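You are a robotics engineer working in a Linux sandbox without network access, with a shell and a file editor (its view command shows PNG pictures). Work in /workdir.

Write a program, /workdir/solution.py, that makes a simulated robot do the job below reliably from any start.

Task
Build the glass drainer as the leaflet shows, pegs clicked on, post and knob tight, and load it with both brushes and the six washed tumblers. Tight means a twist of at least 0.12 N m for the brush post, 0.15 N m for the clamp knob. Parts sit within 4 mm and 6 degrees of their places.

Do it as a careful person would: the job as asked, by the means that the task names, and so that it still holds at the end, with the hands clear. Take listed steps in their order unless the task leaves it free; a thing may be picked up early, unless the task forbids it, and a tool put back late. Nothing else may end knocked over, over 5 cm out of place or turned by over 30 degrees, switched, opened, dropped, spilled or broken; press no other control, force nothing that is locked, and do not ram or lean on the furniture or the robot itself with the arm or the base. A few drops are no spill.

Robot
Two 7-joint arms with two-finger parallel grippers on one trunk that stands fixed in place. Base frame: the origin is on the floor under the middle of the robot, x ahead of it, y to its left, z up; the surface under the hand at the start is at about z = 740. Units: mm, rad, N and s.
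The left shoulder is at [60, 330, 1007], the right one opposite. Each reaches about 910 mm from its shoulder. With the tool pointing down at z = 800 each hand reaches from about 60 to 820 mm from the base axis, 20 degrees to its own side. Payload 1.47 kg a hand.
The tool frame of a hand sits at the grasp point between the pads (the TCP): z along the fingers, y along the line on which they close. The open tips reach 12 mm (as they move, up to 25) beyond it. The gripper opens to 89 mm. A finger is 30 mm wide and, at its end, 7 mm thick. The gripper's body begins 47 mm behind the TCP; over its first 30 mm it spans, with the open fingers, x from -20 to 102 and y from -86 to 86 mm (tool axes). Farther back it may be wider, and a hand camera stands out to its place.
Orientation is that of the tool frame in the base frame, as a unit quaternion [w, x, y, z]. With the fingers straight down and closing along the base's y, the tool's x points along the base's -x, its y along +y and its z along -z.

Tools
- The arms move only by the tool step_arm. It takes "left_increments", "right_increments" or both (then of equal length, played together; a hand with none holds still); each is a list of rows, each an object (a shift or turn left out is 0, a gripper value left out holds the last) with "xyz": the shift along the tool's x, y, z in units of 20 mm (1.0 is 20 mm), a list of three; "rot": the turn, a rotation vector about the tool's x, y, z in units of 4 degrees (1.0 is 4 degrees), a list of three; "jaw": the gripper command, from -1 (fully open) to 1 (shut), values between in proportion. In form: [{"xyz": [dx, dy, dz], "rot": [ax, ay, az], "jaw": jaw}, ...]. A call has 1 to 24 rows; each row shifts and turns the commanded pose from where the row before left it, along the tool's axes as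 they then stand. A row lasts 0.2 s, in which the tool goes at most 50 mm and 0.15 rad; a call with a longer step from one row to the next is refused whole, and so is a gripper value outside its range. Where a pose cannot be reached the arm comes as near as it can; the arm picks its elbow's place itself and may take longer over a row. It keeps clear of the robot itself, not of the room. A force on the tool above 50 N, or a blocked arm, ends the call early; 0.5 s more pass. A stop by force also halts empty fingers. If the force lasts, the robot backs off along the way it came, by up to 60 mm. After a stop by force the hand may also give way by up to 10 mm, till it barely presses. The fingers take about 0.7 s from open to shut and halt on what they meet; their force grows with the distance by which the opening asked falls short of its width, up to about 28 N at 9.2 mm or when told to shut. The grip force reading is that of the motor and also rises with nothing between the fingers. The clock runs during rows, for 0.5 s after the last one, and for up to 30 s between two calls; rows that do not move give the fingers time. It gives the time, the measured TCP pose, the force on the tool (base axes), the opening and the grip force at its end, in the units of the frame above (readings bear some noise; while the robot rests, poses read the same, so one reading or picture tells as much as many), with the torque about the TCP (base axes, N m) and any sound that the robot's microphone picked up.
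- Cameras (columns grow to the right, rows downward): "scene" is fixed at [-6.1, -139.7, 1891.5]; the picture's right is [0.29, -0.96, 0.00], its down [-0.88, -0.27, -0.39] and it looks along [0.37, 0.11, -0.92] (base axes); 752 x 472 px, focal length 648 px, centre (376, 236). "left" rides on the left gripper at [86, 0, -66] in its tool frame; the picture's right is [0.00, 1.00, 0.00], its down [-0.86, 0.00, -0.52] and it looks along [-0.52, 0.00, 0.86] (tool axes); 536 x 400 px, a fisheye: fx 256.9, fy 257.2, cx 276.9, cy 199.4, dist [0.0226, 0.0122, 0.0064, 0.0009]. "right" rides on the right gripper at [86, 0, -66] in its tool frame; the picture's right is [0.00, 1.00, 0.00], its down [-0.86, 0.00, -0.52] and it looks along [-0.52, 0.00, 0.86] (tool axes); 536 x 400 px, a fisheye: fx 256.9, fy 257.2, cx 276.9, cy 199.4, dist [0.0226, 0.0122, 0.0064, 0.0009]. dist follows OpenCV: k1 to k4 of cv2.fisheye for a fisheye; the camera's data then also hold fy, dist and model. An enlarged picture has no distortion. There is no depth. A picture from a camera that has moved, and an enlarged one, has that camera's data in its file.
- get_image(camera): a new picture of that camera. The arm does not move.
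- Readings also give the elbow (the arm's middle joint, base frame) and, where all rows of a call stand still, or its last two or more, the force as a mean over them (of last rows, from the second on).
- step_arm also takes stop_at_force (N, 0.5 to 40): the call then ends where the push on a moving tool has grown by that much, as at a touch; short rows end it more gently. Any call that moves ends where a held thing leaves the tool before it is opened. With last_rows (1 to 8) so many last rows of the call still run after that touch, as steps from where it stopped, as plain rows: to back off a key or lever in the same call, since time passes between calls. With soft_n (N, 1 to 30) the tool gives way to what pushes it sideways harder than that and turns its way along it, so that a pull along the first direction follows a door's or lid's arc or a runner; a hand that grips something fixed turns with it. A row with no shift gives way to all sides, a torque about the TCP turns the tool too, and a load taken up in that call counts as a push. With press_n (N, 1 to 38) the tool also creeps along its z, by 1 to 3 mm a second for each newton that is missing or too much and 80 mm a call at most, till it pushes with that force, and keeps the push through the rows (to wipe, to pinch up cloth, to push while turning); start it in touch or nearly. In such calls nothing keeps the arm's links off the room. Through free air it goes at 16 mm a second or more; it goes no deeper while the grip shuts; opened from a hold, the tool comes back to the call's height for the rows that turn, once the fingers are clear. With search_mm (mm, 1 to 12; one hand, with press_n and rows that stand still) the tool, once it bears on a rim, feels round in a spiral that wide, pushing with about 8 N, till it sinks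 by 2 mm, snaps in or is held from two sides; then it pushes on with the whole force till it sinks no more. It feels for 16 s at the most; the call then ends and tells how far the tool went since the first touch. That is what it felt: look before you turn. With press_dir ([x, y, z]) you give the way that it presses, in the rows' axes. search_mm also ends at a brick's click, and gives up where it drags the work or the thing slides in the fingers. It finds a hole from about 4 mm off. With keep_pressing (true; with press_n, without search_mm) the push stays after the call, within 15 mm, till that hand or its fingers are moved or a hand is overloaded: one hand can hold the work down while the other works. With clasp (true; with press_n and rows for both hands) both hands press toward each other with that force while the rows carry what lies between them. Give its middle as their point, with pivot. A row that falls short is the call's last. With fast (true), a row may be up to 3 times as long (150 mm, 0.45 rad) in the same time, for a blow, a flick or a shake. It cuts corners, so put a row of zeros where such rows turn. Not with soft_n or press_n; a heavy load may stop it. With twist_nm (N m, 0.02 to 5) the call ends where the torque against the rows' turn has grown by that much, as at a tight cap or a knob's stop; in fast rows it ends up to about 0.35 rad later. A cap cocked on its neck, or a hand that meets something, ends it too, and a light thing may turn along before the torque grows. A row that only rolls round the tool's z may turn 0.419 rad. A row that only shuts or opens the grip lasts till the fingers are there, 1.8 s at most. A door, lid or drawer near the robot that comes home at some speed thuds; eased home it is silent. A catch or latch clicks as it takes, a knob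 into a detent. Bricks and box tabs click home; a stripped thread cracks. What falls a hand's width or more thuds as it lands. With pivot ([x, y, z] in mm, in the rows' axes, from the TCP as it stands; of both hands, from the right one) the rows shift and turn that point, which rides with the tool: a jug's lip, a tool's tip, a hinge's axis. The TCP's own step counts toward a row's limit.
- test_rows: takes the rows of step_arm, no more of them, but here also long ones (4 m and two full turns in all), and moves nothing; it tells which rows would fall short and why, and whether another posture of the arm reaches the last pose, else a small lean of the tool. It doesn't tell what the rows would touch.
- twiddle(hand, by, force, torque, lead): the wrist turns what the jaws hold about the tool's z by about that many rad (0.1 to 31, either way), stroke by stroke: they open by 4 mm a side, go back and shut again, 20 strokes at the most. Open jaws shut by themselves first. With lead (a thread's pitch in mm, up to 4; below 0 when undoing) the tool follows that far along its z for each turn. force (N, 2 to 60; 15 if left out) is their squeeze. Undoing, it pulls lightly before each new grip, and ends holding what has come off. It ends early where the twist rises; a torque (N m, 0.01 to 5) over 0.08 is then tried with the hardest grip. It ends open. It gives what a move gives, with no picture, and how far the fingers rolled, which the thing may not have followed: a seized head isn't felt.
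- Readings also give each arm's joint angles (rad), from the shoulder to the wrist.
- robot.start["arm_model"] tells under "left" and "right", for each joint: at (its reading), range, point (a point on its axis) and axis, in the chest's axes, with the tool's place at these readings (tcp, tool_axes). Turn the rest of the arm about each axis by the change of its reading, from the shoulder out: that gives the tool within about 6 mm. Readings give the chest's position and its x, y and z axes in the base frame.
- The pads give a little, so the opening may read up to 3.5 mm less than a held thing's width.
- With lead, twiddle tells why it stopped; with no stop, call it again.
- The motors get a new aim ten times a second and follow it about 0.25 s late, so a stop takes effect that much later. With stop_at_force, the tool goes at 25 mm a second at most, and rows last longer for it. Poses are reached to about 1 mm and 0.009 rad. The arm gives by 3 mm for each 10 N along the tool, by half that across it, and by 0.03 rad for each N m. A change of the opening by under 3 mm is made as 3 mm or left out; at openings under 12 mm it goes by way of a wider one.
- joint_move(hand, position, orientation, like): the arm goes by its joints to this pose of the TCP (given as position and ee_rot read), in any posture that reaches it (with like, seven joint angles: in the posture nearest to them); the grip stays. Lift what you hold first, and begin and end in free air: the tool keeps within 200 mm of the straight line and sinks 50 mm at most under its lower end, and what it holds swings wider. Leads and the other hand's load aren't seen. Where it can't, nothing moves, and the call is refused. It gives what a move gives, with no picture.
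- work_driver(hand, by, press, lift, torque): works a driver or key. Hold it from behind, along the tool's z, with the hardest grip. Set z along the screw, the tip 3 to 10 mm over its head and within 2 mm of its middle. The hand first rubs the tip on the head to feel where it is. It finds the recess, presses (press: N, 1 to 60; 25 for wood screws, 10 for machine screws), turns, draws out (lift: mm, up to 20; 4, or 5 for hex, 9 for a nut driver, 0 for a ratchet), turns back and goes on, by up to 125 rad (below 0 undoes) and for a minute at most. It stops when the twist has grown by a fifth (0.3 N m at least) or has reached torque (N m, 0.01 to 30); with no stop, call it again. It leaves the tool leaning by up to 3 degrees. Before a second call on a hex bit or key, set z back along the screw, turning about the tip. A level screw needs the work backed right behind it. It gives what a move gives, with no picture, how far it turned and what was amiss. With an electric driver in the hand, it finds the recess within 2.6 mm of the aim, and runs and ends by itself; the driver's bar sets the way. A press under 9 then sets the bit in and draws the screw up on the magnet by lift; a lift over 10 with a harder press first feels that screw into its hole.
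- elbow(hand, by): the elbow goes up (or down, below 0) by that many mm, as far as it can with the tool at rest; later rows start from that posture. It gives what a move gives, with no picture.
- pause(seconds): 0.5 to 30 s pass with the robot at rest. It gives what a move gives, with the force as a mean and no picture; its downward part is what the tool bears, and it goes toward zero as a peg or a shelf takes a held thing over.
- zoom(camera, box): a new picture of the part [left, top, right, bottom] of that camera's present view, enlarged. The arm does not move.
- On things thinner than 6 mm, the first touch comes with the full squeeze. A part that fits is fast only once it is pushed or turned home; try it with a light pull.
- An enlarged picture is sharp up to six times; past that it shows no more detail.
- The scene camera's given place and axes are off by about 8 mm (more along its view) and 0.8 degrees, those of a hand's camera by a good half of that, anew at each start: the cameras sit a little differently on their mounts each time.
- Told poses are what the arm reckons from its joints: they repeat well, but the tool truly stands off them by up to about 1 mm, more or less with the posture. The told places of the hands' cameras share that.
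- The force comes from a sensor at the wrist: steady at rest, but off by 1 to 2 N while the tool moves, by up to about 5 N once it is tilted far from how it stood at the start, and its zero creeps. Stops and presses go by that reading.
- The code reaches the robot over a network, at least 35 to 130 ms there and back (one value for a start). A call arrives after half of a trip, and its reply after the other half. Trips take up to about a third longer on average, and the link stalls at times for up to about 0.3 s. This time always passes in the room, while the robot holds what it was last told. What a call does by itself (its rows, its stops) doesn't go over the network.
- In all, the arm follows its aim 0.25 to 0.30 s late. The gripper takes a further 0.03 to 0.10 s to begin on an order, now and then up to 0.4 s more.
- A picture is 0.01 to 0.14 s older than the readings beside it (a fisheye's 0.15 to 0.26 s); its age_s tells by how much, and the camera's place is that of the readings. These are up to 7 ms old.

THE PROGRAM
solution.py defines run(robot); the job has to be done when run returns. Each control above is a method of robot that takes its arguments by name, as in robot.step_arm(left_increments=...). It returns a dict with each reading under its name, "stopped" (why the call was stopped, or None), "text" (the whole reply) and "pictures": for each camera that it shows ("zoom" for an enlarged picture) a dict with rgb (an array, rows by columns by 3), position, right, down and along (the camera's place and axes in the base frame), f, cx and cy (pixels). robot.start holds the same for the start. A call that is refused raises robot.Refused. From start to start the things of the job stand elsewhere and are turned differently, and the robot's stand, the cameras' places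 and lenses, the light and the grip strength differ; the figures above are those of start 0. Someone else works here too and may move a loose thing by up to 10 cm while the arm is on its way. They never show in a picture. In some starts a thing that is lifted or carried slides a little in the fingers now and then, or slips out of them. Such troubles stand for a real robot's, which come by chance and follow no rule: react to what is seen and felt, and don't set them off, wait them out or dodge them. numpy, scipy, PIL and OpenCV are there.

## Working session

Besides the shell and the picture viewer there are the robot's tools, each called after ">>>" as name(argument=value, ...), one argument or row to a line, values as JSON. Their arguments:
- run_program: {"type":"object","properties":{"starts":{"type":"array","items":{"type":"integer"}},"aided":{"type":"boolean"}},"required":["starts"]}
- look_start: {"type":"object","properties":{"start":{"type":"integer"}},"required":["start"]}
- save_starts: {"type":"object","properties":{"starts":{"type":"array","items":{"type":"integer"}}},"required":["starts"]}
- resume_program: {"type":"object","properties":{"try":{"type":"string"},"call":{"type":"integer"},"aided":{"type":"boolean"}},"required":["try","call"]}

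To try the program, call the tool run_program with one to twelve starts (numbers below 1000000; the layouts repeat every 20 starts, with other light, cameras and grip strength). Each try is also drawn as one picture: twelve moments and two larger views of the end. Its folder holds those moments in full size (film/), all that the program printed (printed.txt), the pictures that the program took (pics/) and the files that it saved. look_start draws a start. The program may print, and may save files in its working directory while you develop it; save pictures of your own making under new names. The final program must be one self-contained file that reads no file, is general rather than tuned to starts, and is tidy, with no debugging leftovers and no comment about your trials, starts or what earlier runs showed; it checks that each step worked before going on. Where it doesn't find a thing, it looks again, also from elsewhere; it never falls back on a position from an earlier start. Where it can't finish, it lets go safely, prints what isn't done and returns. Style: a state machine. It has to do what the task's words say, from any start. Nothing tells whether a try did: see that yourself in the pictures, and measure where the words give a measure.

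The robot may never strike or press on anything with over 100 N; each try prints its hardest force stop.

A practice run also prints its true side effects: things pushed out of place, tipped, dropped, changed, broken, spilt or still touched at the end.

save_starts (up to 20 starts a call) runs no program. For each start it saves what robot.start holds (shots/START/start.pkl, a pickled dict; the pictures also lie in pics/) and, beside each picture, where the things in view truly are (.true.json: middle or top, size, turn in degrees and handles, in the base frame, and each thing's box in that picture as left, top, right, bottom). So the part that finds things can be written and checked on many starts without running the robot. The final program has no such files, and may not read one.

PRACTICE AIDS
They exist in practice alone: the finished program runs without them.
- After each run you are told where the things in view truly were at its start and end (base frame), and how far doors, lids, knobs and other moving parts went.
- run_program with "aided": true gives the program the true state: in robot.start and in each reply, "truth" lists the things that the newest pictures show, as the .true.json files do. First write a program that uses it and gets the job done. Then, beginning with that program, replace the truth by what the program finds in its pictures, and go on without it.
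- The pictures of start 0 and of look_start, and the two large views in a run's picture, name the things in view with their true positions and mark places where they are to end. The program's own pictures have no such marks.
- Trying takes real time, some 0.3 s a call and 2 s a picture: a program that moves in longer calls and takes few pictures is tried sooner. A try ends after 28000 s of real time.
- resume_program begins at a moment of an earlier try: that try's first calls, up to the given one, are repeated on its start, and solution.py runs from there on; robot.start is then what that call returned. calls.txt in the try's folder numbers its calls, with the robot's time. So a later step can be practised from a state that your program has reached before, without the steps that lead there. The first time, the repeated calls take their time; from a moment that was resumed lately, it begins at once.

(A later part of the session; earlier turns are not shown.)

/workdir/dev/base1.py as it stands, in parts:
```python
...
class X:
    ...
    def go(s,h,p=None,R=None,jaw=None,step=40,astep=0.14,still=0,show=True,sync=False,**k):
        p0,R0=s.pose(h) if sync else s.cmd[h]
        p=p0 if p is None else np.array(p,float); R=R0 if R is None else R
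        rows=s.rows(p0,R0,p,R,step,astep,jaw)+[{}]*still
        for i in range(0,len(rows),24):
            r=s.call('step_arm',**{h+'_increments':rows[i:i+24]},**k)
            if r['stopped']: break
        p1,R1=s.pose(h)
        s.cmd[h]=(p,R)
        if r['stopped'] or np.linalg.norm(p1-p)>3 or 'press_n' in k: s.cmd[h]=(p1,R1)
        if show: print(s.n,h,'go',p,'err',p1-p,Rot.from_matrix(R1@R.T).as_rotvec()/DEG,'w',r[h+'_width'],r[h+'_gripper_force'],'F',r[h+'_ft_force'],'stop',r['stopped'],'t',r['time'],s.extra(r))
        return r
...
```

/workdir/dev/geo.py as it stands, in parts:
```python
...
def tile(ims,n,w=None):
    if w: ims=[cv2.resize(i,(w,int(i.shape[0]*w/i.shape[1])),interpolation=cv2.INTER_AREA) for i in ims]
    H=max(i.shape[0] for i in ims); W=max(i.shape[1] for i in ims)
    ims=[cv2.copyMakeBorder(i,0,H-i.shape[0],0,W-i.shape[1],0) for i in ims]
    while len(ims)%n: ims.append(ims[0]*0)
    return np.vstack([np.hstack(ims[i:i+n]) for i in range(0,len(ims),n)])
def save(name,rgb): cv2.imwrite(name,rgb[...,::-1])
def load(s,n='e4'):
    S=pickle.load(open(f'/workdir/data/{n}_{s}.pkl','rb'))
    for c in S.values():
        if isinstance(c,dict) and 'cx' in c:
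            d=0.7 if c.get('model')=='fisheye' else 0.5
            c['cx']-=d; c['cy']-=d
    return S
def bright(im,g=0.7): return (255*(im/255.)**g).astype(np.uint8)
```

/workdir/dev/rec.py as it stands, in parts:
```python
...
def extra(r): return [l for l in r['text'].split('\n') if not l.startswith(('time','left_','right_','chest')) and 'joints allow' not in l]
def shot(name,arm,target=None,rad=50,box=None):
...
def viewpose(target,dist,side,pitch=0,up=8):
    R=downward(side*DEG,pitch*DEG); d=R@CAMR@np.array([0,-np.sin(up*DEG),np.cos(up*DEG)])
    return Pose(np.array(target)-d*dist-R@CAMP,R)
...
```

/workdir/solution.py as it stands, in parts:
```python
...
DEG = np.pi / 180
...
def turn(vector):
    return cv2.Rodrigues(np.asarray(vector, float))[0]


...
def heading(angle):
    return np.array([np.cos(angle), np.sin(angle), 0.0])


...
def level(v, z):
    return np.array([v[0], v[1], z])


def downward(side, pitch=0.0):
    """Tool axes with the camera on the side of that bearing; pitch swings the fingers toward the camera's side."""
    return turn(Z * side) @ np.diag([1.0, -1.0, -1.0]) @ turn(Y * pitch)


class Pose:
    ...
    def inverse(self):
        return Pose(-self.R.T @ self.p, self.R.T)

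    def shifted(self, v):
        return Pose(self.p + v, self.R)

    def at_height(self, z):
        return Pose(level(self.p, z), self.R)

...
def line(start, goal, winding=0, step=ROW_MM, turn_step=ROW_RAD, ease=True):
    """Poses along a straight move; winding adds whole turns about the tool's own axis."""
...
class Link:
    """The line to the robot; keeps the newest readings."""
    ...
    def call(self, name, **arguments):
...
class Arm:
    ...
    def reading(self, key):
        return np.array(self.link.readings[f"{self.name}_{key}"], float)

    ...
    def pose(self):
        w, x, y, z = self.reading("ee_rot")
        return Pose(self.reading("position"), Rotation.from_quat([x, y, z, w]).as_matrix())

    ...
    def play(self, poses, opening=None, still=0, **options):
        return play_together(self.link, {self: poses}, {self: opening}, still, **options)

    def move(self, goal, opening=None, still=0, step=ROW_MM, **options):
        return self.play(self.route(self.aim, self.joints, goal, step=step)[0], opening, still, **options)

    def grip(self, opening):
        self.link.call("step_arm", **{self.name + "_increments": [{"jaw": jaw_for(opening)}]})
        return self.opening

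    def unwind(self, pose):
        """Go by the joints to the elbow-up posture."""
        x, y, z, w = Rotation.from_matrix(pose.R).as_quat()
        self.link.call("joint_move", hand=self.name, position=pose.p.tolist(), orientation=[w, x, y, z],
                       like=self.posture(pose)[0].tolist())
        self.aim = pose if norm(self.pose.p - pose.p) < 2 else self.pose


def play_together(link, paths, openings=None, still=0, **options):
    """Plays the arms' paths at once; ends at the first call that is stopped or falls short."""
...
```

```bash
cd /workdir; cat src/c_vision.py src/d_calibration.py
```

```text
# --------------------------------------------------------------------------- pictures and outline fitting

DARK = -np.ones(3) / 3
BRIGHT = -DARK


def tip_reach(opening):
    """How far the finger tips stand beyond the TCP; they move on links of 55 mm."""
    return np.sqrt(55.0 ** 2 - (opening / 2 - 9) ** 2) - 29.9


def hand_boxes(opening):
    """The hand as boxes in the tool frame: ranges of x, y and z."""
    half, tip = opening / 2, tip_reach(opening)
    knuckle = 52 + 0.78 * half
    finger = [((-16, 16), (half, half + 7), (tip - 40, tip)),
              ((-8, 8), (half, half + 14), (tip - 40, tip - 9)),
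              ((-15, 15), (half + 1, half + 20), (tip - 50, tip - 35)),
              ((-10, 10), (half + 8, knuckle), (tip - 72, tip - 47)),
              ((-10, 10), (40, knuckle), (-88, tip - 62))]
    body = [((-24, 24), (-50, 50), (-75, -46)), ((-36, 36), (-50, 50), (-150, -75)), ((-46, 46), (-46, 46), (-200, -150)),
            ((-58, -30), (-22, 22), (-114, -76)), ((30, 80), (-6, 6), (-126, -80)), ((70, 108), (-13, 13), (-98, -60))]
    return np.array(finger + [(x, (-y[1], -y[0]), z) for x, y, z in finger] + body, float)


def box_points(box, spacing):
    """Points over the faces of a box."""
    steps = [np.linspace(low, high, 2 + int((high - low) / spacing)) for low, high in box]
    points = np.stack(np.meshgrid(*steps), -1).reshape(-1, 3)
    return points[np.any((points == box[:, 0]) | (points == box[:, 1]), axis=1)]


def ramp(values, start, end):
    return np.clip((values - start) / (end - start), 0, 1).astype(np.float32)


def shades(rgb):
    """Warmth, greenness and lightness, all as logarithms so that the exposure drops out."""
    red, green, blue = np.moveaxis(np.log(rgb + 6), -1, 0)
    return red - blue, green - (red + blue) / 2, (red + green + blue) / 3


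def camera_pose(data):
    u, _, v = np.linalg.svd(np.array([data["right"], data["down"], data["along"]], float).T)
    return Pose(data["position"], u @ v)


class Eye:
    """A hand camera: where it is told to sit on the hand, and where it has been found to sit."""

    def __init__(self, data, tool):
        self.told = self.mount = tool.inverse() @ camera_pose(data)
        self.table = None

    def learn_table(self, picture):
        """The table is the bluest large area; its colour gives this camera's cast."""
        warm, green, _ = shades(picture.rgb[picture.rgb.mean(2) > 45])
        middle = np.percentile(warm, 10)
        for _ in range(3):
            near = np.abs(warm - middle) < 0.08
            middle = np.median(warm[near])
        self.table = middle, np.median(green[near])

    def corrected(self, x):
        return Pose(self.told.p + x[:3], self.told.R @ turn(x[3:6] * DEG))


class Picture:
    def __init__(self, data, eye, position, opening):
        self.rgb = cv2.GaussianBlur(np.asarray(data["rgb"], np.float32), (0, 0), 0.9)
        self.size = np.array(self.rgb.shape[1::-1])
        self.focal = np.array([data["f"], data.get("fy", data["f"])])
        self.centre = np.array([data["cx"], data["cy"]]) - 0.5
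        self.bend = np.r_[1, data["dist"]][::-1] if data.get("model") == "fisheye" else None
        self.eye, self.opening = eye, opening
        self.tool = Pose(position, camera_pose(data).R @ eye.told.R.T)

    @property
    def camera(self):
        return self.tool @ self.eye.mount

    def project(self, q):
        """Pixels of points in the camera's frame."""
        if self.bend is None:
            return self.centre + self.focal * q[..., :2] / np.maximum(q[..., 2:], 1e-3)
        angle = np.arctan2(np.linalg.norm(q[..., :2], axis=-1, keepdims=True), q[..., 2:])
        return self.centre + self.focal * unit(q[..., :2]) * angle * np.polyval(self.bend, angle ** 2)

    def pixels(self, points):
        return self.project(self.camera.inverse()(points))

    def rays(self, pixels):
        q = (np.asarray(pixels, float) - self.centre) / self.focal
        if self.bend is not None:
            angle = bent = np.linalg.norm(q, axis=-1, keepdims=True)
            for _ in range(6):
                angle = bent / np.polyval(self.bend, angle ** 2)
            q = unit(q) * np.tan(np.minimum(angle, 1.55))
        return unit(np.concatenate([q, np.ones_like(q[..., :1])], -1)) @ self.camera.R.T

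    def ground(self, pixels, z):
        """Where the pixels' rays meet the level z."""
        rays, eye = self.rays(pixels), self.camera.p
        return eye + rays * (z - eye[2]) / np.minimum(rays[..., 2:], -1e-3)

    def inside(self, pixels, border=0.0):
        return np.all((pixels >= border) & (pixels <= self.size - 1 - border), axis=-1)

    @cached_property
    def hidden(self):
        """Where the own hand or the lens's border hides the scene."""
        mask = np.zeros(self.rgb.shape[:2], np.uint8)
        for box in hand_boxes(self.opening)[:11]:
            pixels = self.project(self.eye.mount.inverse()(box_points(box, 12)))
            cv2.fillConvexPoly(mask, cv2.convexHull(np.clip(pixels, -3000, 3000).astype(np.int32)), 1)
        if self.bend is not None:
            rows, columns = np.indices(mask.shape)
            mask |= np.hypot(columns - self.centre[0], rows - self.centre[1]) > 268
        return cv2.dilate(mask, np.ones((7, 7), np.uint8)).astype(np.float32)

    @cached_property
    def colours(self):
        """For each kind of surface, how much each pixel looks like it."""
        warm, green, light = shades(self.rgb)
        warm, green = warm - self.eye.table[0], green - self.eye.table[1]
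        table = ramp(warm, 0.1, 0.05) * (1 - self.hidden)
        usual = (table * light).sum() / table.sum() if table.sum() > 500 else np.log(85.0)
        nearby = [cv2.blur(image, (91, 91)) for image in (table * (light - usual), table)]
        light = light - usual - nearby[0] / (nearby[1] + 0.02)
        thing, grey = ramp(warm, 0.06, 0.16), ramp(warm, 0.8, 0.6) * ramp(green, 0.2, 0.1)
        return {"table": table,
                "black": thing * grey * ramp(light, -0.1, -0.3),
                "white": ramp(warm, 0.2, 0.3) * grey * ramp(light, 0.2, 0.35),
                "orange": ramp(warm, 0.8, 1.1) * ramp(green, -0.35, -0.22),
                "red": ramp(warm, 0.6, 0.9) * ramp(green, -0.22, -0.35),
                "green": thing * ramp(green, 0.1, 0.25),
                "clear": ramp(warm, 0.04, 0.1) * grey * ramp(light, -0.35, -0.2) * ramp(light, 0.55, 0.4)}

    def edges(self, pixels, normals, reach, tint):
        """Along each normal: offset and strength of the best step from a tinted inside to the outside."""
        steps = np.arange(-reach - 1, reach + 1.01, 0.5)
        colours = sample(self.rgb, pixels[:, None] + normals[:, None] * steps[:, None])
        change, steps = colours[:, :-2] - colours[:, 2:], steps[1:-1]
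        strength = np.linalg.norm(change, axis=2) / 2 if tint is None else np.maximum(change @ tint, 0)
        peak = np.zeros_like(strength, bool)
        peak[:, 1:-1] = (strength[:, 1:-1] >= strength[:, :-2]) & (strength[:, 1:-1] > strength[:, 2:])
        best = np.argmax((peak * strength * np.exp(-0.5 * (steps / reach) ** 2))[:, 1:-1], axis=1) + 1
        rows = np.arange(len(best))
        before, at, after = (strength[rows, best + i] for i in (-1, 0, 1))
        offsets = steps[best] + 0.25 * np.clip((before - after) / np.minimum(before - 2 * at + after, -1e-6), -1, 1)
        return offsets, at * peak[rows, best]


def sample(image, pixels):
    grid = np.clip(pixels, -5, 5000).astype(np.float32).reshape(len(pixels), -1, 2)
    values = cv2.remap(image, grid, None, cv2.INTER_LINEAR, borderMode=cv2.BORDER_REPLICATE)
    return values.reshape(pixels.shape[:-1] + image.shape[2:])


def segments(*parts):
    """Points and tangents on straight edges, each given as start, end and number of points."""
    points = [np.add(a, np.outer((np.arange(n) + 0.5) / n, np.subtract(b, a))) for a, b, n in parts]
    tangents = [np.tile(unit(np.subtract(b, a)), (n, 1)) for a, b, n in parts]
    return np.vstack(points), np.vstack(tangents)


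def rectangle(length, width, z, spacing):
    corners = np.array([[1, 1, 0], [-1, 1, 0], [-1, -1, 0], [1, -1, 0]]) * [length / 2, width / 2, 0] + z * Z
    sides = zip(corners, np.roll(corners, -1, axis=0))
    return segments(*[(a + 2 * unit(b - a), b - 2 * unit(b - a), int(norm(b - a) / spacing)) for a, b in sides])


def circle(centre, radius, count=36):
    """Anticlockwise seen from above; a radius below 0 gives the edge of a hole."""
    spokes = np.array([heading(2 * np.pi * (i + 0.5) / count) for i in range(count)])
    return centre + abs(radius) * spokes, np.sign(radius) * np.cross(Z, spokes)


def joined(*outlines):
    return tuple(np.concatenate(part) for part in zip(*outlines))


def finger_outline(opening):
    points, tangents = segments(((7.4, 13.9, -25), (7.4, 13.9, -11), 5), ((15.6, 6.9, -10), (15.6, 6.9, -4), 4),
                                ((13.6, 6.2, 0), (13.6, 2.8, 0), 5), ((10, 0, -1), (-10, 0, -1), 8),
                                ((-15, 0, -6), (-15, 0, -32), 10))
    points = points + [0, opening / 2, tip_reach(opening)]
    return joined((points, tangents), (points * [1, -1, 1], tangents * [-1, 1, -1]))


class Sight:
    """One thing in one picture.

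    place(x) gives the thing's pose in the camera's frame for the unknowns x; outline(eye) gives the points and
    tangents of its edges as seen from eye, in its own frame, with the thing on the left of each tangent.
    """

    def __init__(self, picture, place, outline, tint, hidden=None):
        self.picture, self.place, self.outline, self.tint, self.hidden = picture, place, outline, tint, hidden

    def trace(self, x, border):
        """The outline's points that are in view, with their pixels and outward normals."""
        pose = self.place(x)
        points, tangents = self.outline(pose.inverse().p)
        pixels = self.picture.project(pose(points))
        along = unit(self.picture.project(pose(points + 0.01 * tangents)) - pixels)
        seen = self.picture.inside(pixels, border) & (pose(points)[:, 2] > 10)
        if self.hidden is not None and len(pixels):
            seen &= sample(self.hidden, pixels) < 0.01
        return points[seen], pixels[seen], np.c_[-along[:, 1], along[:, 0]][seen]

    def match(self, x, reach):
        """Looks for the edges near x; returns their weights and a function for the misses (px) at any x."""
        points, pixels, normals = self.trace(x, reach + 2)
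        if not len(points):
            return np.zeros(0), lambda x: np.zeros(0)
        offsets, strength = self.picture.edges(pixels, normals, reach, self.tint)
        found = (pixels * normals).sum(1) + offsets
        weights = np.clip((strength - 1) / 3, 0, 1)
        return weights, lambda x: (self.picture.project(self.place(x)(points)) * normals).sum(1) - found

    def support(self, x, within=1.2):
        """The share of the outline that lies on an edge."""
        weights, misses = self.match(x, 2 * within)
        return float(np.mean((weights > 0.25) & (np.abs(misses(x)) < within))) if len(weights) > 5 else 0.0


def fit(x, sights, reaches, spread, expected=None):
    """Moves the unknowns x until the outlines lie on edges; spread tells how far each may be from expected."""
    x = np.array(x, float)
    expected = x.copy() if expected is None else np.asarray(expected, float)
    stiffness = (1.5 / np.asarray(spread, float)) ** 2 * np.ones(len(x))
    for reach in reaches:
        weights, functions = zip(*[sight.match(x, reach) for sight in sights])
        weights = np.concatenate(weights)
        misses = [np.concatenate([function(x + step) for function in functions])
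                  for step in np.vstack([np.zeros(len(x)), 1e-3 * np.eye(len(x))])]
        J, step = (np.array(misses[1:]) - misses[0]).T / 1e-3, np.zeros(len(x))
        for scale in np.geomspace(reach, max(0.5, reach / 6), 8):
            weighted = J.T * weights / (1 + ((misses[0] + J @ step) / scale) ** 2)
            step = -np.linalg.solve(weighted @ J + np.diag(stiffness), weighted @ misses[0] + stiffness * (x - expected))
        x += step
    return x


# --------------------------------------------------------------------------- calibration

def finger_sight(picture, mount):
    outline = finger_outline(picture.opening)
    return Sight(picture, lambda x: mount(x).inverse(), lambda eye: outline, DARK)


def rough_mount(pictures):
    """The camera's shift on the hand that puts the fingers' outline on the most edges."""
    span = np.arange(-13, 13.1, 1.0)
    shifts = np.stack(np.meshgrid(span, span, span[::2], indexing="ij"), -1).reshape(-1, 3)
    score = np.zeros(len(shifts))
    for picture in pictures:
        told = picture.eye.told
        points, _, normals = finger_sight(picture, lambda x: told).trace(None, 0)
        pixels = picture.project(told.inverse()(points) - shifts[:, None])
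        shade = np.log(picture.rgb.mean(2) + 5)
        contrast = sample(shade, pixels + 3 * normals) - sample(shade, pixels - 3 * normals)
        score += np.clip(contrast, -0.6, 0.6).sum(1)
    return told.R @ shifts[np.argmax(score)]


def calibrate(pictures, tray):
    """Finds how one camera sits from its pictures of the fingers and the tray; returns the tray's pose and the fit."""
    eye = pictures[0].eye

    def tray_at(x):
        return Pose(tray.p + x[6:9], turn(x[9] * DEG * Z) @ tray.R)

    fingers = [finger_sight(picture, eye.corrected) for picture in pictures]
    rims = [Sight(picture, lambda x, tool=picture.tool: (tool @ eye.corrected(x)).inverse() @ tray_at(x),
                  lambda eye: TRAY_RIM, BRIGHT) for picture in pictures]
    spread = [8, 8, 8, 0.7, 0.7, 0.7, 30, 30, 30, 10]
    x = fit(np.r_[rough_mount(pictures), np.zeros(7)], fingers, (5, 3), [8, 8, 8] + [0.02] * 7)
    x = fit(x, rims, (24, 16, 10), [0.01] * 3 + [0.3] * 3 + spread[6:])
    x = fit(x, fingers + rims, (8, 5, 3, 2.5), spread, np.zeros(10))
    eye.mount = eye.corrected(x)
    return tray_at(x), min(np.mean([sight.support(x) for sight in sights]) for sights in (fingers, rims))
```

```bash
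cd /workdir; cat dev/lib.py dev/rec.py dev/m_cal.py dev/m_parts.py
```

```text
import glob,pickle,sys,os
for f in sorted(glob.glob('/workdir/src/*.py')): exec(compile(open(f).read(),f,'exec'))
np.set_printoptions(precision=2, suppress=True, linewidth=170)
class FakeRobot:
    class Refused(Exception): pass
    def __init__(s,n): s.start=pickle.load(open(f'/workdir/shots/{n%20}/start.pkl','rb'))
from geo import tile,save,bright
def pics(s,n='e4'):
    S=pickle.load(open(f'/workdir/data/{n}_{s}.pkl','rb')); link=Link(FakeRobot(s)); out={}
    eyes={h:Eye(link.robot.start['pictures'][h],Arm(link,h).pose) for h in('left','right')}
    for k,c in S.items():
        if isinstance(c,dict) and 'hand' in c:
            h=c['hand']; out[k]=Picture(c,eyes[h],c['read'][h+'_position'],c['read'][h+'_width']); out[k].raw=c['rgb']; out[k].hand=h; out[k].read=c['read']
    for h in eyes: eyes[h].learn_table(next(p for p in out.values() if p.hand==h))
    return out,eyes
def show(sights,x,k=1,g=0.7,im=None):
    if not isinstance(sights,list): sights=[sights]
    p=sights[0].picture
    if im is None: im=bright(cv2.resize(getattr(p,'raw',p.rgb),None,fx=k,fy=k,interpolation=cv2.INTER_CUBIC).clip(0,255),g)
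    for s in sights:
        _,px,n=s.trace(x,0)
        for u,v in zip((px+0.5)*k-0.5,n):
            cv2.line(im,tuple((u*8).astype(int)),tuple(((u+v*3)*8).astype(int)),(255,255,0),1,cv2.LINE_AA,3)
    return im
def cpics(s,n='e4'):
    P,E=pics(s,n); r=pickle.load(open('/workdir/dev/cal4.pkl','rb'))
    for h in E: E[h].mount=Pose(*r[s,h][2:])
    return P,E,Pose(*r[s,'left'][:2])
def tri(obs):
    A=np.zeros((3,3)); b=np.zeros(3); L=[]
    for p,uv in obs:
        d=p.rays(np.array(uv,float)); M=np.eye(3)-np.outer(d,d); A+=M; b+=M@p.camera.p; L.append((M,p.camera.p))
    x=np.linalg.solve(A,b); return x,[round(norm(M@(x-c)),1) for M,c in L]

import pickle, time, os, sys
np.set_printoptions(precision=2, suppress=True, linewidth=170)
CAMR=np.array([[0,1,0],[-0.8554,0,-0.518],[-0.518,0,0.8554]]).T
CAMP=np.array([86.,0,-66])
def fish(q):
    k=[0.0226,0.0122,0.0064,0.0009]
    r=np.hypot(q[0],q[1]); t=np.arctan2(r,q[2]); td=t*(1+k[0]*t**2+k[1]*t**4+k[2]*t**6+k[3]*t**8)
    return np.array([276.9+256.9*q[0]/max(r,1e-9)*td,199.4+257.2*q[1]/max(r,1e-9)*td])
SHOTS={}
def extra(r): return [l for l in r['text'].split('\n') if not l.startswith(('time','left_','right_','chest')) and 'joints allow' not in l]
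def shot(name,arm,target=None,rad=50,box=None):
    link=arm.link; link.settle(); h=arm.name
    if target is None and box is None: c=link.call('get_image',camera=h)['pictures'][h]
    else:
        if box is None:
            q=CAMR.T@(arm.pose.inverse()(target)-CAMP); u=fish(q); w=rad/np.linalg.norm(q)*257
            box=[max(0,u[0]-w),max(0,u[1]-w),min(536,u[0]+w),min(400,u[1]+w)]
        c=link.call('zoom',camera=h,box=[int(b) for b in box])['pictures']['zoom']
    c=dict(c); c['read']={a:b for a,b in link.readings.items() if a not in('pictures','arm_model')}; c['hand']=h
    SHOTS[name]=c; return c
def viewpose(target,dist,side,pitch=0,up=8):
    R=downward(side*DEG,pitch*DEG); d=R@CAMR@np.array([0,-np.sin(up*DEG),np.cos(up*DEG)])
    return Pose(np.array(target)-d*dist-R@CAMP,R)
def rep(arm,r,tag=''):
    print(tag,arm.name,arm.pose.p,'err',arm.pose.p-arm.aim.p,'q',arm.joints,'w',arm.opening,'F',arm.reading('ft_force'),'t',r['time'],r['stopped'],extra(r))
def run(robot):
    try: main(robot)
    finally: pickle.dump(SHOTS,open('shots.pkl','wb'))
import sys; sys.path.insert(0,'../src')
from geo import *
from a_geometry import *
from meas import gfit, draw, circle, search
CAMR=np.array([[0,1,0],[-0.8554,0,-0.518],[-0.518,0,0.8554]]).T@turn(X*0.06*DEG)
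u_,_,v_=np.linalg.svd(CAMR); CAMR=u_@v_
CAMP=np.array([86.,0,-66])
def tool(c,mode=1):
    h=c['hand']; w,x,y,z=c['read'][h+'_ee_rot']; T=Pose(c['read'][h+'_position'],Rotation.from_quat([x,y,z,w]).as_matrix())
    if mode>=1:
        u_,_,v_=np.linalg.svd(axes(c)); T.R=u_@v_@CAMR.T
    if mode==2: T.p=c['position']-T.R@CAMP
    return T
def withcam(c,T):
    c2=dict(c); c2['position']=T.p; c2['right'],c2['down'],c2['along']=T.R.T; return c2
def mount(d): return Pose(CAMP+d[:3],CAMR@turn(np.array(d[3:6])*DEG))
def rect(L,W,z,n=24):
    C=np.array([[L/2,W/2,z],[-L/2,W/2,z],[-L/2,-W/2,z],[L/2,-W/2,z]]); t=(np.arange(n)+1)/(n+1)
    return np.vstack([C[i]+np.outer(t,C[(i+1)%4]-C[i]) for i in range(4)]),np.repeat(unit(np.roll(C,-1,0)-C),n,0)
def find_tray(c,z=756):
    x0,x1,y0,y1,s=200,900,-350,400,2.
    o=cv2.GaussianBlur(ortho(c,z,x0,x1,y0,y1,s),(0,0),1).astype(np.float32)
    tb=np.median(o.reshape(-1,3),0); m=(o[...,0]>1.45*tb[0])&(o[...,1]>1.1*tb[1])
    m=cv2.morphologyEx(m.astype(np.uint8),cv2.MORPH_OPEN,np.ones((5,5),np.uint8))
    best=None
    for k in cv2.findContours(m,cv2.RETR_EXTERNAL,cv2.CHAIN_APPROX_NONE)[0]:
        pts=np.c_[x1-k[:,0,1]*s,y1-k[:,0,0]*s].astype(np.float32); (cx,cy),(w,h),a=cv2.minAreaRect(pts)
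        if w<h: w,h,a=h,w,a+90
        e=abs(w-340)+abs(h-184)
        if best is None or e<best[0]: best=(e,cx,cy,a,w,h)
    return best
def tray_model(P,c):
    T=Pose([P['x'],P['y'],P['z']]+np.array([P[c['hand']+'b'+str(i)] for i in range(3)]),turn(Z*P['yaw']*DEG)@turn(np.array([P['tx'],P['ty'],0])*DEG))
    p,t=rect(P['L'],P['W'],0)
    return T(p),t@T.R.T,np.full(len(p),-1),np.ones(len(p),bool)
def camf(P,c): return withcam(c,c['T']@mount(np.array([P[c['hand']+str(i)] for i in range(6)])))
HP=[h+str(i) for h in('left','right') for i in range(6)]
HB=[h+'b'+str(i) for h in('left','right') for i in range(3)]
def calib(s,mode=1,free=(),show=False,L=340,W=184):
    S=load(s); V=[S[f'tz{i}_{h}'] for h in('left','right') for i in range(4)]
    for c in S.values():
        if 'hand' in c: c['T']=tool(c,mode)
    b=find_tray(S['tf0_left'])
    P=dict(x=b[1],y=b[2],yaw=b[3],z=756,tx=0,ty=0,L=L,W=W); P.update({k:0 for k in HP+HB})
    pr={k:(0,5 if int(k[-1])<3 else 0.7) for k in HP}
    P=gfit(P,['x','y','z','yaw']+HP,V,camf,tray_model,(20,14,10,6,4),pr,show=show)
    pr.update({k:(0,1) for k in HB if k in free})
    P=gfit(P,['x','y','z','yaw']+HP+list(free),V,camf,tray_model,(3,3),pr,show=show)
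    rs=[]
    for c,(ok,tg,n,wt) in zip(V,P['_obs']):
        cc=camf(P,c); rs.append(((proj(cc,tray_model(P,cc)[0][ok])-tg)*n).sum(1))
    P['_med']=np.median(abs(np.concatenate(rs))); P['_rs']=rs
    return P,S,V,b
if __name__=='__main__':
    for s in (0,1,5,12):
        for mode in (0,1,2):
            P,S,V,b=calib(s,mode,['L','W']+HB)
            print(s,mode,np.array([P[k] for k in ('x','y','z','yaw','L','W','_med')]),np.array([P[k] for k in HP]),np.array([P[k] for k in HB[:3]]))
    print(P['_sd'])
from m_cal import *
import meas
from meas import solid
S=load(20,'e6'); C=pickle.load(open('cal5_20.pkl','rb'))
for c in S.values():
    c['T']=tool(c,1); c.update(withcam(c,c['T']@mount(np.array([C[c['hand']+str(i)] for i in range(6)]))))
def cam(P,c):
    c2=dict(c); c2['position']=c['position']+np.array([P.get(c['k']+a,0) for a in 'xyz']); c2['vis']=P.get('_vis',True); return c2
for k,c in S.items(): c['k']=k; meas.prep(c)
def run(name,P,prof,free,inner=(),pol=0,axis=None,ws=(25,14,8,5,3,3),only=None):
    V=[c for k,c in S.items() if k[:-1]==name and (only is None or int(k[-1]) in only)]
    cache={}
    def model(P,c):
        ax=axis(P) if axis else unit([P.get('tx',0)*DEG,P.get('ty',0)*DEG,1])
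        key=(c['k'],round(P['x'],1),round(P['y'],1),*[round(P[f],1) for f in free])
        c=dict(c); c['vis']=key not in cache
        p,t,v=solid(np.array([P['x'],P['y'],P['z']]),ax,prof(P),c,inner=inner)
        v=cache.setdefault(key,v)
        return p,t,np.zeros(len(p)),v
    pos=[f for f in('x','y','yaw') if f in P]
    P=gfit(P,pos,V,cam,model,ws[:2],show=False)
    pr={f:(P[f],3) for f in free}
    P=gfit(P,pos+free,V,cam,model,ws[1:4],pr,show=False)
    of=[c['k']+a for c in V for a in 'xyz']; P.update({o:0 for o in of}); pr.update({o:(0,0.12) for o in of})
    P=gfit(P,pos+free+of,V,cam,model,ws[4:],pr,show=False)
    print(name,{f:round(float(P[f]),2) for f in pos+free})
    return [draw(P,c,cam,model,0.75) for c in V]
ims=[]
ax=lambda P: np.cos(P['el']*DEG)*heading(P['yaw']*DEG)+Z*np.sin(P['el']*DEG)
ims+=run('peg',dict(x=525,y=-252,z=760,yaw=21.8,el=-14,R=20,h1=2.5,r=6.7,h2=11,h3=54,r2=4.7,H=57),lambda P:[(P['R'],0),(P['R'],P['h1']),(P['r'],P['h2']),(P['r'],P['h3']),(P['r2'],P['H'])],['z','el','R','h1','r','h2','h3','r2','H'],axis=ax,ws=(10,8,6,5,3,3))[:3]
ims+=run('knob',dict(x=340.5,y=18,z=740,R=16,h=16,r=13.3,H=18),lambda P:[(P['R'],0),(P['R'],P['h']),(P['r'],P['H'])],['R','h','r','H'],inner=(2,),ws=(14,10,6,5,3,3))
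ims+=run('brush',dict(x=241.6,y=-211.4,z=740,rb=10.3,hb=45,rw=2,h1=67,r1=4,r2=11.5,h2=78,rc=15.4,hc=82,h4=86,rh=8.6,h5=119,r5=7,H=121.4),lambda P:[(P['rb'],0),(P['rb'],P['hb']),(P['rw'],P['hb']+.01),(P['rw'],P['h1']),(P['r1'],P['h1']+.01),(P['r2'],P['h2']),(P['r2'],P['hc']),(P['rc'],P['hc']+.01),(P['rc'],P['h4']),(P['rh'],P['h4']+.01),(P['rh'],P['h5']),(P['r5'],P['H'])],['rb','hb','h1','r1','r2','h2','hc','rc','h4','rh','h5','r5','H'],ws=(8,6,5,4,3,3))[1:]
for n,x,y in (('green',529,235),('clear',529,436)):
  ims+=run(n,dict(x=x,y=y,z=740,R=28,r=24,h=86,r2=22,H=89),lambda P:[(P['R'],0),(P['r'],P['h']),(P['r2'],P['H'])],['R','r','h','r2','H'])[1:]
ims+=run('post',dict(x=332,y=-368,z=790,R=10,h=66,r=4,H=84,tx=0,ty=0),lambda P:[(P['R'],0),(P['R'],P['h']),(P['r'],P['h']+.01),(P['r'],P['H'])],['R','h','r','H','tx','ty'],inner=(1,3))[1:]
save('../tmp/a.png',tile(ims,5))
def gen(names,P,model,free,ws=(25,14,8,5,3,3),k=0.9):
    V=[S[k] for k in names]; m=lambda P,c:(lambda p,t:(Pose([P['x'],P['y'],740],turn(Z*P['yaw']*DEG))(p),t@turn(Z*P['yaw']*DEG).T,np.zeros(len(p)),np.ones(len(p),bool)))(*[np.vstack(a) for a in zip(*model(P))])
    P=gfit(P,['x','y','yaw'],V,cam,m,ws[:2],show=False); pr={f:(P[f],3) for f in free}
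    P=gfit(P,['x','y','yaw']+free,V,cam,m,ws[1:],pr,show=False); print(names,{f:round(float(P[f]),2) for f in ['x','y','yaw']+free})
    return [draw(P,c,cam,m,k) for c in V]
ci=lambda x,y,z,r:circle(np.array([x,y,z]),Z,r,24)
ims=gen(['plate1','plate2'],dict(x=262,y=307,yaw=79,L=150,W=38,H=24,d=54,r=12,r0=4.5),lambda P:[rect(P['L'],P['W'],P['H'],12),ci(P['d'],0,P['H'],P['r']),ci(-P['d'],0,P['H'],P['r']),ci(0,0,P['H'],P['r0'])],['L','W','H','d','r','r0'])
ims+=gen(['block0','block1'],dict(x=332,y=-308,yaw=89,L=180,W=50,H=42,d=60,r=12,r0=14),lambda P:[rect(P['L'],P['W'],P['H'],12),ci(P['d'],0,P['H'],P['r']),ci(0,0,P['H'],P['r']),ci(-P['d'],0,P['H'],P['r0'])],['L','W','H','d','r','r0'])
def tm(P):
    o=[rect(340,184,P['H'],30)]
    for s in (1,-1): o+=[ci(P['ru'],s*P['rv'],P['rh'],P['ro']),ci(P['ru'],s*P['rv'],P['rh'],P['ri'])]
    o+=[ci(P['pu'],0,P['ph'],P['pr'])]+[ci(P['su']+i*P['sd'],s*P['sv'],P['sh'],P['sr']) for i in range(3) for s in(1,-1)]
    return o
ims+=gen(['ring0','ring1','stud1','pstud0'],dict(x=487.9,y=-17.7,yaw=-93.25,H=18,ru=125,rv=54,rh=14,ro=25.5,ri=22.5,pu=125,ph=21,pr=3.3,su=-124,sd=81.4,sv=43,sh=22,sr=3),tm,['H','ru','rv','rh','ro','ri','pu','ph','pr','su','sv','sh','sr'],ws=(10,6,6,4,3,3))
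save('../tmp/b.png',tile(ims,4))
```

View /workdir/start0/pics/000_scene.png

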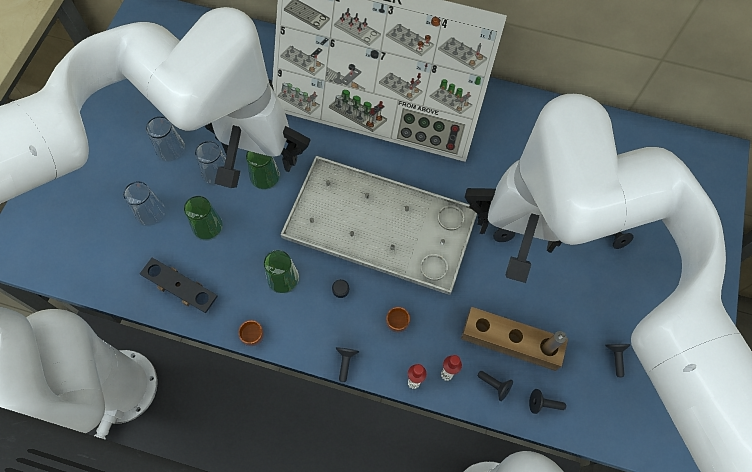

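```bash
cd /workdir; cat dev/geo.py dev/e6.py dev/e4.py; ls tmp pics runs data; cat dev/meas.py | head -90
```

```text
import numpy as np, cv2, pickle
np.set_printoptions(precision=2, suppress=True, linewidth=170)
def axes(c): return np.array([c['right'],c['down'],c['along']],float).T
def rays(c,uv):
    uv=np.atleast_2d(np.array(uv,float))
    x=(uv[:,0]-c['cx'])/c['f']; y=(uv[:,1]-c['cy'])/c.get('fy',c['f'])
    if c.get('model')=='fisheye':
        td=np.hypot(x,y); t=td.copy(); k=c['dist']
        for _ in range(8): t=td/(1+k[0]*t**2+k[1]*t**4+k[2]*t**6+k[3]*t**8)
        s=np.sin(t)/np.maximum(td,1e-9); d=np.c_[x*s,y*s,np.cos(t)]
    else: d=np.c_[x,y,np.ones_like(x)]
    d=d@axes(c).T
    return d/np.linalg.norm(d,axis=1,keepdims=True)
def hit(c,uv,z):
    d=rays(c,uv); p=np.array(c['position'])
    return p+d*((z-p[2])/d[:,2])[:,None]
def proj(c,P):
    q=(np.atleast_2d(P)-c['position'])@axes(c)
    if c.get('model')=='fisheye':
        r=np.hypot(q[:,0],q[:,1]); t=np.arctan2(r,q[:,2]); k=c['dist']
        td=t*(1+k[0]*t**2+k[1]*t**4+k[2]*t**6+k[3]*t**8); s=td/np.maximum(r,1e-9)
        return np.c_[c['cx']+c['f']*q[:,0]*s,c['cy']+c['fy']*q[:,1]*s]
    return np.c_[c['cx']+c['f']*q[:,0]/q[:,2],c['cy']+c['f']*q[:,1]/q[:,2]]
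def ortho(c,z,x0=100,x1=850,y0=-700,y1=700,s=1.0):
    X,Y=np.meshgrid(np.arange(x1,x0,-s),np.arange(y1,y0,-s),indexing='ij')
    uv=proj(c,np.c_[X.ravel(),Y.ravel(),np.full(X.size,z)]).astype(np.float32)
    return cv2.remap(c['rgb'],uv[:,0].reshape(X.shape),uv[:,1].reshape(X.shape),cv2.INTER_LINEAR)
def tile(ims,n,w=None):
    if w: ims=[cv2.resize(i,(w,int(i.shape[0]*w/i.shape[1])),interpolation=cv2.INTER_AREA) for i in ims]
    H=max(i.shape[0] for i in ims); W=max(i.shape[1] for i in ims)
    ims=[cv2.copyMakeBorder(i,0,H-i.shape[0],0,W-i.shape[1],0) for i in ims]
    while len(ims)%n: ims.append(ims[0]*0)
    return np.vstack([np.hstack(ims[i:i+n]) for i in range(0,len(ims),n)])
def save(name,rgb): cv2.imwrite(name,rgb[...,::-1])
def load(s,n='e4'):
    S=pickle.load(open(f'/workdir/data/{n}_{s}.pkl','rb'))
    for c in S.values():
        if isinstance(c,dict) and 'cx' in c:
            d=0.7 if c.get('model')=='fisheye' else 0.5
            c['cx']-=d; c['cy']-=d
    return S
def bright(im,g=0.7): return (255*(im/255.)**g).astype(np.uint8)
def chk(a,r,tag):
    if r['stopped'] or extra(r): rep(a,r,tag)
def main(robot):
    link=Link(robot); L=Arm(link,'left'); R=Arm(link,'right'); A=(L,R)
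    r=play_together(link,{a:line(a.aim,Pose([400,300*a.side,1080],a.aim.R)) for a in A})
    for a in A: a.unwind(Pose([330,430*a.side,1050],downward(0)))
    jobs={R:[('peg',[535,-248,750],55,[(230,0,25),(250,80,-10),(250,-80,-10),(260,0,-20)]),
             ('knob',[340,19,750],35,[(230,40,25),(260,100,-20)]),
             ('cup',[313,-98,750],40,[(230,40,25),(280,110,-15)]),
             ('brush',[240,-210,790],70,[(280,0,10),(300,20,-25),(300,90,-25)]),
             ('post',[332,-362,810],90,[(300,0,25),(330,0,-20),(330,80,-20)]),
             ('block',[330,-305,770],120,[(300,0,25),(330,0,-20)]),
             ('ring',[480,-142,750],90,[(230,0,25),(240,-80,-10)]),
             ('stud',[450,20,750],35,[(220,0,20),(240,90,-20)]),
             ('pstud',[480,-142,750],35,[(240,90,-20)])],
          L:[('plate',[262,307,760],100,[(250,0,25),(280,0,-15),(290,90,-20)]),
             ('green',[529,235,795],80,[(260,0,25),(290,80,-15),(290,-80,-15),(220,0,5)]),
             ('clear',[529,436,795],80,[(260,0,25),(290,80,-15),(290,0,-20),(220,0,5)])]}
    for a in (R,L):
        for name,t,rad,vs in jobs[a]:
            for i,(d,side,pitch) in enumerate(vs):
                g=viewpose(t,d,side,pitch)
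                while g.p[2]<925: d+=10; g=viewpose(t,d,side,pitch)
                poses,q,sl=a.route(a.aim,a.joints,g)
                if sl<0.05: print('skip',name,i,sl); continue
                r=a.move(g); chk(a,r,name+str(i)); shot(f'{name}{i}',a,t,rad)
        r=a.move(Pose([330,430*a.side,1050],downward(0))); rep(a,r,'park')
        r=link.call('elbow',hand=a.name,by=200); rep(a,r,'elbow')
def main(robot):
    link=Link(robot); L=Arm(link,'left'); R=Arm(link,'right'); A=(L,R)
    r=play_together(link,{a:line(a.aim,Pose([400,300*a.side,1080],a.aim.R)) for a in A})
    for a in A:
        rep(a,r)
    for a in A:
        a.unwind(Pose([380,290*a.side,1080],downward(0))); rep(a,link.readings,'unwind')
    for a in A: shot('sA_'+a.name,a)
    for a in A: shot('fo_'+a.name,a,box=[130,200,430,400])
    r=play_together(link,{a:line(a.aim,Pose([470,290*a.side,1080],downward(0,31*DEG))) for a in A})
    for a in A: rep(a,r); shot('sB_'+a.name,a)
    SHOTS['scene']=link.call('get_image',camera='scene')['pictures']['scene']
    T=np.array([520,10,745.])
    for a,b in((L,R),(R,L)):
        r=b.move(Pose([330,430*b.side,1050],downward(0))); rep(b,r,'park')
        for i,(d,side,pitch) in enumerate([(400,0,20),(400,80,0),(400,-80,10),(410,-130,-5)]):
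            r=a.move(viewpose(T,d,side*a.side,pitch)); rep(a,r,'view')
            shot(f'tf{i}_'+a.name,a)
            shot(f'tz{i}_'+a.name,a,box=[120,20,434,334])
        shot('fo2_'+a.name,a,box=[130,200,430,400])
        a.grip(30); shot('fh_'+a.name,a,box=[190,200,370,380]); a.grip(89)
        r=a.move(Pose([330,430*a.side,1050],downward(0))); rep(a,r,'park')
data:
e4_0.pkl
e4_1.pkl
e4_10.pkl
e4_11.pkl
e4_12.pkl
e4_13.pkl
e4_14.pkl
e4_15.pkl
e4_16.pkl
e4_17.pkl
e4_18.pkl
e4_19.pkl
e4_2.pkl
e4_3.pkl
e4_4.pkl
e4_5.pkl
e4_6.pkl
e4_7.pkl
e4_8.pkl
e4_9.pkl
e5_0.pkl
e5_20.pkl
e6_20.pkl

pics:

runs:
001_start0
003_start0
004_start0
005_start0
006_start0
007_start0
007_start12
008_start1
008_start2
008_start3
008_start4
008_start5
008_start6
008_start7
008_start8
008_start9
009_start10
009_start11
009_start13
009_start14
009_start15
009_start16
009_start17
009_start18
009_start19
010_start0
010_start20
011_start20

tmp:
a.png
a0.png
a12.png
b.png
b0.png
b12.png
c.png
d.png
e.png
m0.png
m1.png
m2.png
m3.png
m4.png
from geo import *
from scipy.spatial.transform import Rotation as Rot
from scipy.optimize import least_squares
def rv(v): return Rot.from_rotvec(v).as_matrix()
def corrected(c,d):
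    c2=dict(c); A=axes(c); c2['position']=np.array(c['position'])+A@d[:3]; A=A@rv(np.array(d[3:6])*np.pi/180)
    c2['right'],c2['down'],c2['along']=A.T
    return c2
def prep(c,s=1.0):
    if 'L' not in c: c['L']=cv2.GaussianBlur(c['rgb'].astype(np.float32),(0,0),s)
    return c['L']
def search(c,uv,n,w,pol):
    L=prep(c); s=np.arange(-w-1,w+1.01,0.5)
    m=(uv[:,None]+n[:,None]*s[None,:,None]).astype(np.float32)
    p=cv2.remap(L,m[...,0],m[...,1],cv2.INTER_LINEAR,borderMode=cv2.BORDER_REPLICATE)
    g=p[:,2:]-p[:,:-2]; s=s[1:-1]
    mag=np.linalg.norm(g,axis=2); gg=g.sum(2)/1.732
    e=np.where(pol[:,None]==0,mag,np.maximum(0,gg*pol[:,None]))
    k=np.argmax((e*np.exp(-0.5*(s/w)**2))[:,1:-1],1)+1; i=np.arange(len(k))
    a,b,d=e[i,k-1],e[i,k],e[i,k+1]
    off=s[k]+0.5*np.clip(0.5*(a-d)/np.minimum(a-2*b+d,-1e-6),-1,1)
    H,W=L.shape[:2]
    ok=(uv[:,0]>w+2)&(uv[:,0]<W-w-3)&(uv[:,1]>w+2)&(uv[:,1]<H-w-3)&(b>1.5)&(b>=a)&(b>=d)
    return off,ok,b
def gfit(P,free,views,camf,model,ws=(12,8,5,3,2,2),prior={},show=True):
    """model(P,cam)->(pts,tang,pol,valid); normal = tangent turned so that it is 'outward'"""
    P=dict(P)
    for w in ws:
        obs=[]
        for c in views:
            cc=camf(P,c); pts,tan,pol,val=model(P,cc)
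            uv=proj(cc,pts); t=proj(cc,pts+0.01*tan)-uv; t/=np.linalg.norm(t,axis=1,keepdims=True)+1e-12
            n=np.c_[-t[:,1],t[:,0]]
            val=val&(((pts-cc['position'])@cc['along'])>10)
            off,ok,b=search(c,uv,n,w,pol)
            ok&=val
            obs.append((ok,(uv+n*off[:,None])[ok],n[ok],np.minimum(b[ok]/8,1)))
        def res(x):
            Q=dict(P); Q.update(zip(free,x)); out=[]
            for c,(ok,tg,n,wt) in zip(views,obs):
                cc=camf(Q,c); out.append(((proj(cc,model(Q,cc)[0][ok])-tg)*n).sum(1)*wt)
            out.append([(Q[k]-m)/s*0.3 for k,(m,s) in prior.items()])
            return np.concatenate(out)
        x=np.array([P[k] for k in free],float); r0=res(x)
        J=np.array([(res(x+1e-3*e)-r0)/1e-3 for e in np.eye(len(x))]).T; dx=0*x
        for sc in np.geomspace(w,max(0.5,w/8),10):
            r=r0+J@dx; wt=1/(1+(r/sc)**2)
            if prior: wt[-len(prior):]=1
            Hs=(J.T*wt)@J+1e-3*np.eye(len(x)); dx=-np.linalg.solve(Hs,(J.T*wt)@r0)
        P.update(zip(free,x+dx)); P['_sd']=dict(zip(free,np.sqrt(np.diag(np.linalg.inv(Hs))).round(2)))
        if show: print(w,'n',len(r),'med',np.median(abs(r)).round(3))
    P['_obs']=obs
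    return P
def draw(P,c,camf,model,k=1.5):
    cc=camf(P,c); pts,tan,pol,val=model(P,cc); im=cv2.resize(c['rgb'],None,fx=k,fy=k,interpolation=cv2.INTER_CUBIC)
    im=(255*(im/255.)**0.7).astype(np.uint8)
    for u in (proj(cc,pts[val])+0.5)*k-0.5:
        if abs(u).max()<5000: cv2.circle(im,(int(u[0]*8),int(u[1]*8)),8,(255,255,0),-1,cv2.LINE_AA,3)
    return im
def frame(ax):
    ax=np.array(ax,float); a=np.cross(ax,[0,1,0.01]) if abs(ax[1])<0.9 else np.cross(ax,[1,0,0]); a/=np.linalg.norm(a)
    return a,np.cross(ax,a)
def circle(c,ax,r,n=40):
    a,b=frame(ax); t=np.arange(n)*2*np.pi/n
    rad=np.outer(np.cos(t),a)+np.outer(np.sin(t),b)
    return c+r*rad,np.cross(ax,rad)
def solid(base,ax,prof,cam,n=40,m=8,inner=()):
    """silhouette of a solid of revolution"""
    ax=np.array(ax,float); pts=[];tan=[];val=[];keep=[]
    eye=cam['position']-base; eh=eye@ax; er=eye-eh*ax; ed=np.linalg.norm(er); e1=er/ed; e2=np.cross(ax,e1)
    for i,(r,h) in enumerate(prof):
        p,t=circle(base+h*ax,ax,r,n); pts.append(p); tan.append(t); val.append(np.ones(n,bool)); keep.append(np.full(n,i in inner))
    for (r0,h0),(r1,h1) in zip(prof[:-1],prof[1:]):
        if abs(h1-h0)<1e-6: continue
        cs=(r0+(r1-r0)/(h1-h0)*(eh-h0))/ed; ok=abs(cs)<1; cs=np.clip(cs,-1,1)
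        for sg in (1,-1):
            d=cs*e1+sg*np.sqrt(1-cs*cs)*e2; a=base+h0*ax+r0*d; b=base+h1*ax+r1*d
            pts.append(a+np.outer((np.arange(m)+.5)/m,b-a)); tan.append(np.tile((b-a)/np.linalg.norm(b-a),(m,1))); val.append(np.full(m,ok)); keep.append(np.zeros(m,bool))
    pts=np.vstack(pts); tan=np.vstack(tan); val=np.concatenate(val); keep=np.concatenate(keep)
    # visible where the sight line through the point passes nowhere inside the solid
    R=np.array(prof); d=pts-cam['position']; d/=np.linalg.norm(d,axis=1,keepdims=True)
    s=np.arange(-160,160,0.5); q=(pts-base)[:,None]+d[:,None]*s[None,:,None] if cam.get('vis',True) else None
    if q is not None:
        h=q@ax; rr=np.sqrt(np.maximum((q*q).sum(2)-h*h,0))
        ins=(h>R[0,1]+0.1)&(h<R[-1,1]-0.1)&(rr<np.interp(h,R[:,1]+np.arange(len(R))*1e-6,R[:,0])-0.1)
        val&=~ins.any(1)|(keep&~ins[:,s<0].any(1))
    return pts,tan,val
```

```bash
cd /workdir; cat > dev/mk.sh <<'E'
#!/bin/bash
# usage: mk.sh script
cd /workdir; cat src/*.py dev/rec.py dev/$1.py > solution.py; python -c "import ast;ast.parse(open('/workdir/solution.py').read())"
E
chmod +x dev/mk.sh
cat > dev/x1.py <<'E'
def rep(arm,r,tag=''):
    print(tag,arm.name[0],arm.pose.p,'w',arm.opening,'g',arm.reading('gripper_force'),'F',arm.reading('ft_force'),'M',arm.reading('moment'),'t',r['time'],r['stopped'],extra(r))
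TR=Pose([488,-17.5,740],turn(Z*-93.2*DEG))
def back(p,d): return p.shifted(-d*p.axis)
def main(robot):
    link=Link(robot); L=Arm(link,'left'); R=Arm(link,'right'); A=(L,R)
    r=play_together(link,{a:line(a.aim,Pose([400,300*a.side,1080],a.aim.R)) for a in A})
    for a in A: a.unwind(Pose([330,430*a.side,1050],downward(0)))
    b=21.9*DEG; ax=np.cos(15*DEG)*heading(b)-Z*np.sin(15*DEG); foot=np.array([525.6,-252,760.5])
    Rt=downward(b,-20*DEG); c=foot+35*ax
    G=Pose(c-Rt[:,2]*19.5,Rt)
    print('low corner',(G(np.array([[15,0,25],[-15,0,25]])))[:,2])
    R.move(G.at_height(950),opening=40); R.move(back(G,60)); shot('pre',R,c,60)
    r=R.move(G,step=20); rep(R,r,'down'); R.grip(0); rep(R,link.readings,'grip')
    r=R.move(G.shifted(80*Z)); rep(R,r,'lift'); shot('held',R,box=[170,160,390,380])
    axt=G.R.T@ax; ft=G.inverse()(foot)
    R2=downward(0,62*DEG); ax2=R2@axt; tau=np.arccos(ax2[2]); print('tau',tau/DEG)
    foot2=np.array([530,-240,740+20.9*np.sin(tau)+1]); G2=Pose(foot2-R2@ft,R2)
    r=R.move(G2.shifted(120*Z)); rep(R,r,'turned')
    L.move(viewpose(foot2+20*Z,330,-90,25)); 
    r=R.move(G2,step=20); rep(R,r,'set'); shot('set',L,foot2+20*Z,70)
    R.grip(45); shot('rel',L,foot2+20*Z,70)
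    r=R.move(back(G2,60).shifted(40*Z)); L.move(Pose([330,430,1050],downward(0)))
    st=level(foot2,740)-heading(0)*20.9*(1-np.cos(tau))*np.sign(ax2[0])
    G3=Pose(st+43*Z,downward(-90*DEG))
    R.move(G3.shifted(120*Z)); shot('stand',R,st+20*Z,50)
    r=R.move(G3,step=25); R.grip(0); rep(R,link.readings,'grip2')
    R.move(G3.shifted(70*Z)); shot('held2',R,box=[170,160,390,380])
    s=TR([39,-43,0]); G4=Pose(s+(43+26)*Z,downward(-90*DEG))
    R.move(G4.shifted(40*Z)); shot('over',R,box=[170,160,390,380]); L.move(viewpose(s+20*Z,300,-90,30))
    r=R.move(G4); rep(R,r,'above'); shot('above',L,s+20*Z,50)
    r=R.move(G4.shifted(-25*Z),stop_at_force=4); rep(R,r,'touch'); shot('touch',L,s+20*Z,50)
    r=R.play([],still=10,press_n=30,search_mm=4); rep(R,r,'press'); shot('press',L,s+20*Z,50)
    r=link.call('pause',seconds=0.5); rep(R,r,'pause')
    r=R.move(R.pose.shifted(8*Z),stop_at_force=4); rep(R,r,'pull')
    R.grip(45); R.move(R.pose.shifted(90*Z)); shot('end',L,s+20*Z,50)
E
dev/mk.sh x1
cat > dev/v.py <<'E'
import sys,pickle,glob
from geo import *
d=sorted(glob.glob('/workdir/runs/'+sys.argv[1]+'*'))[-1]
S=pickle.load(open(d+'/shots.pkl','rb')); ks=sys.argv[3:] or list(S); ims=[]
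n=int(sys.argv[2])
for k in ks:
    im=bright(S[k]['rgb']).copy(); cv2.putText(im,k,(5,22),0,0.8,(255,255,0),2); ims.append(im)
save('/workdir/tmp/a.png',tile(ims,n,min(536,1600//n)))
E
```

```text
(no output)
```

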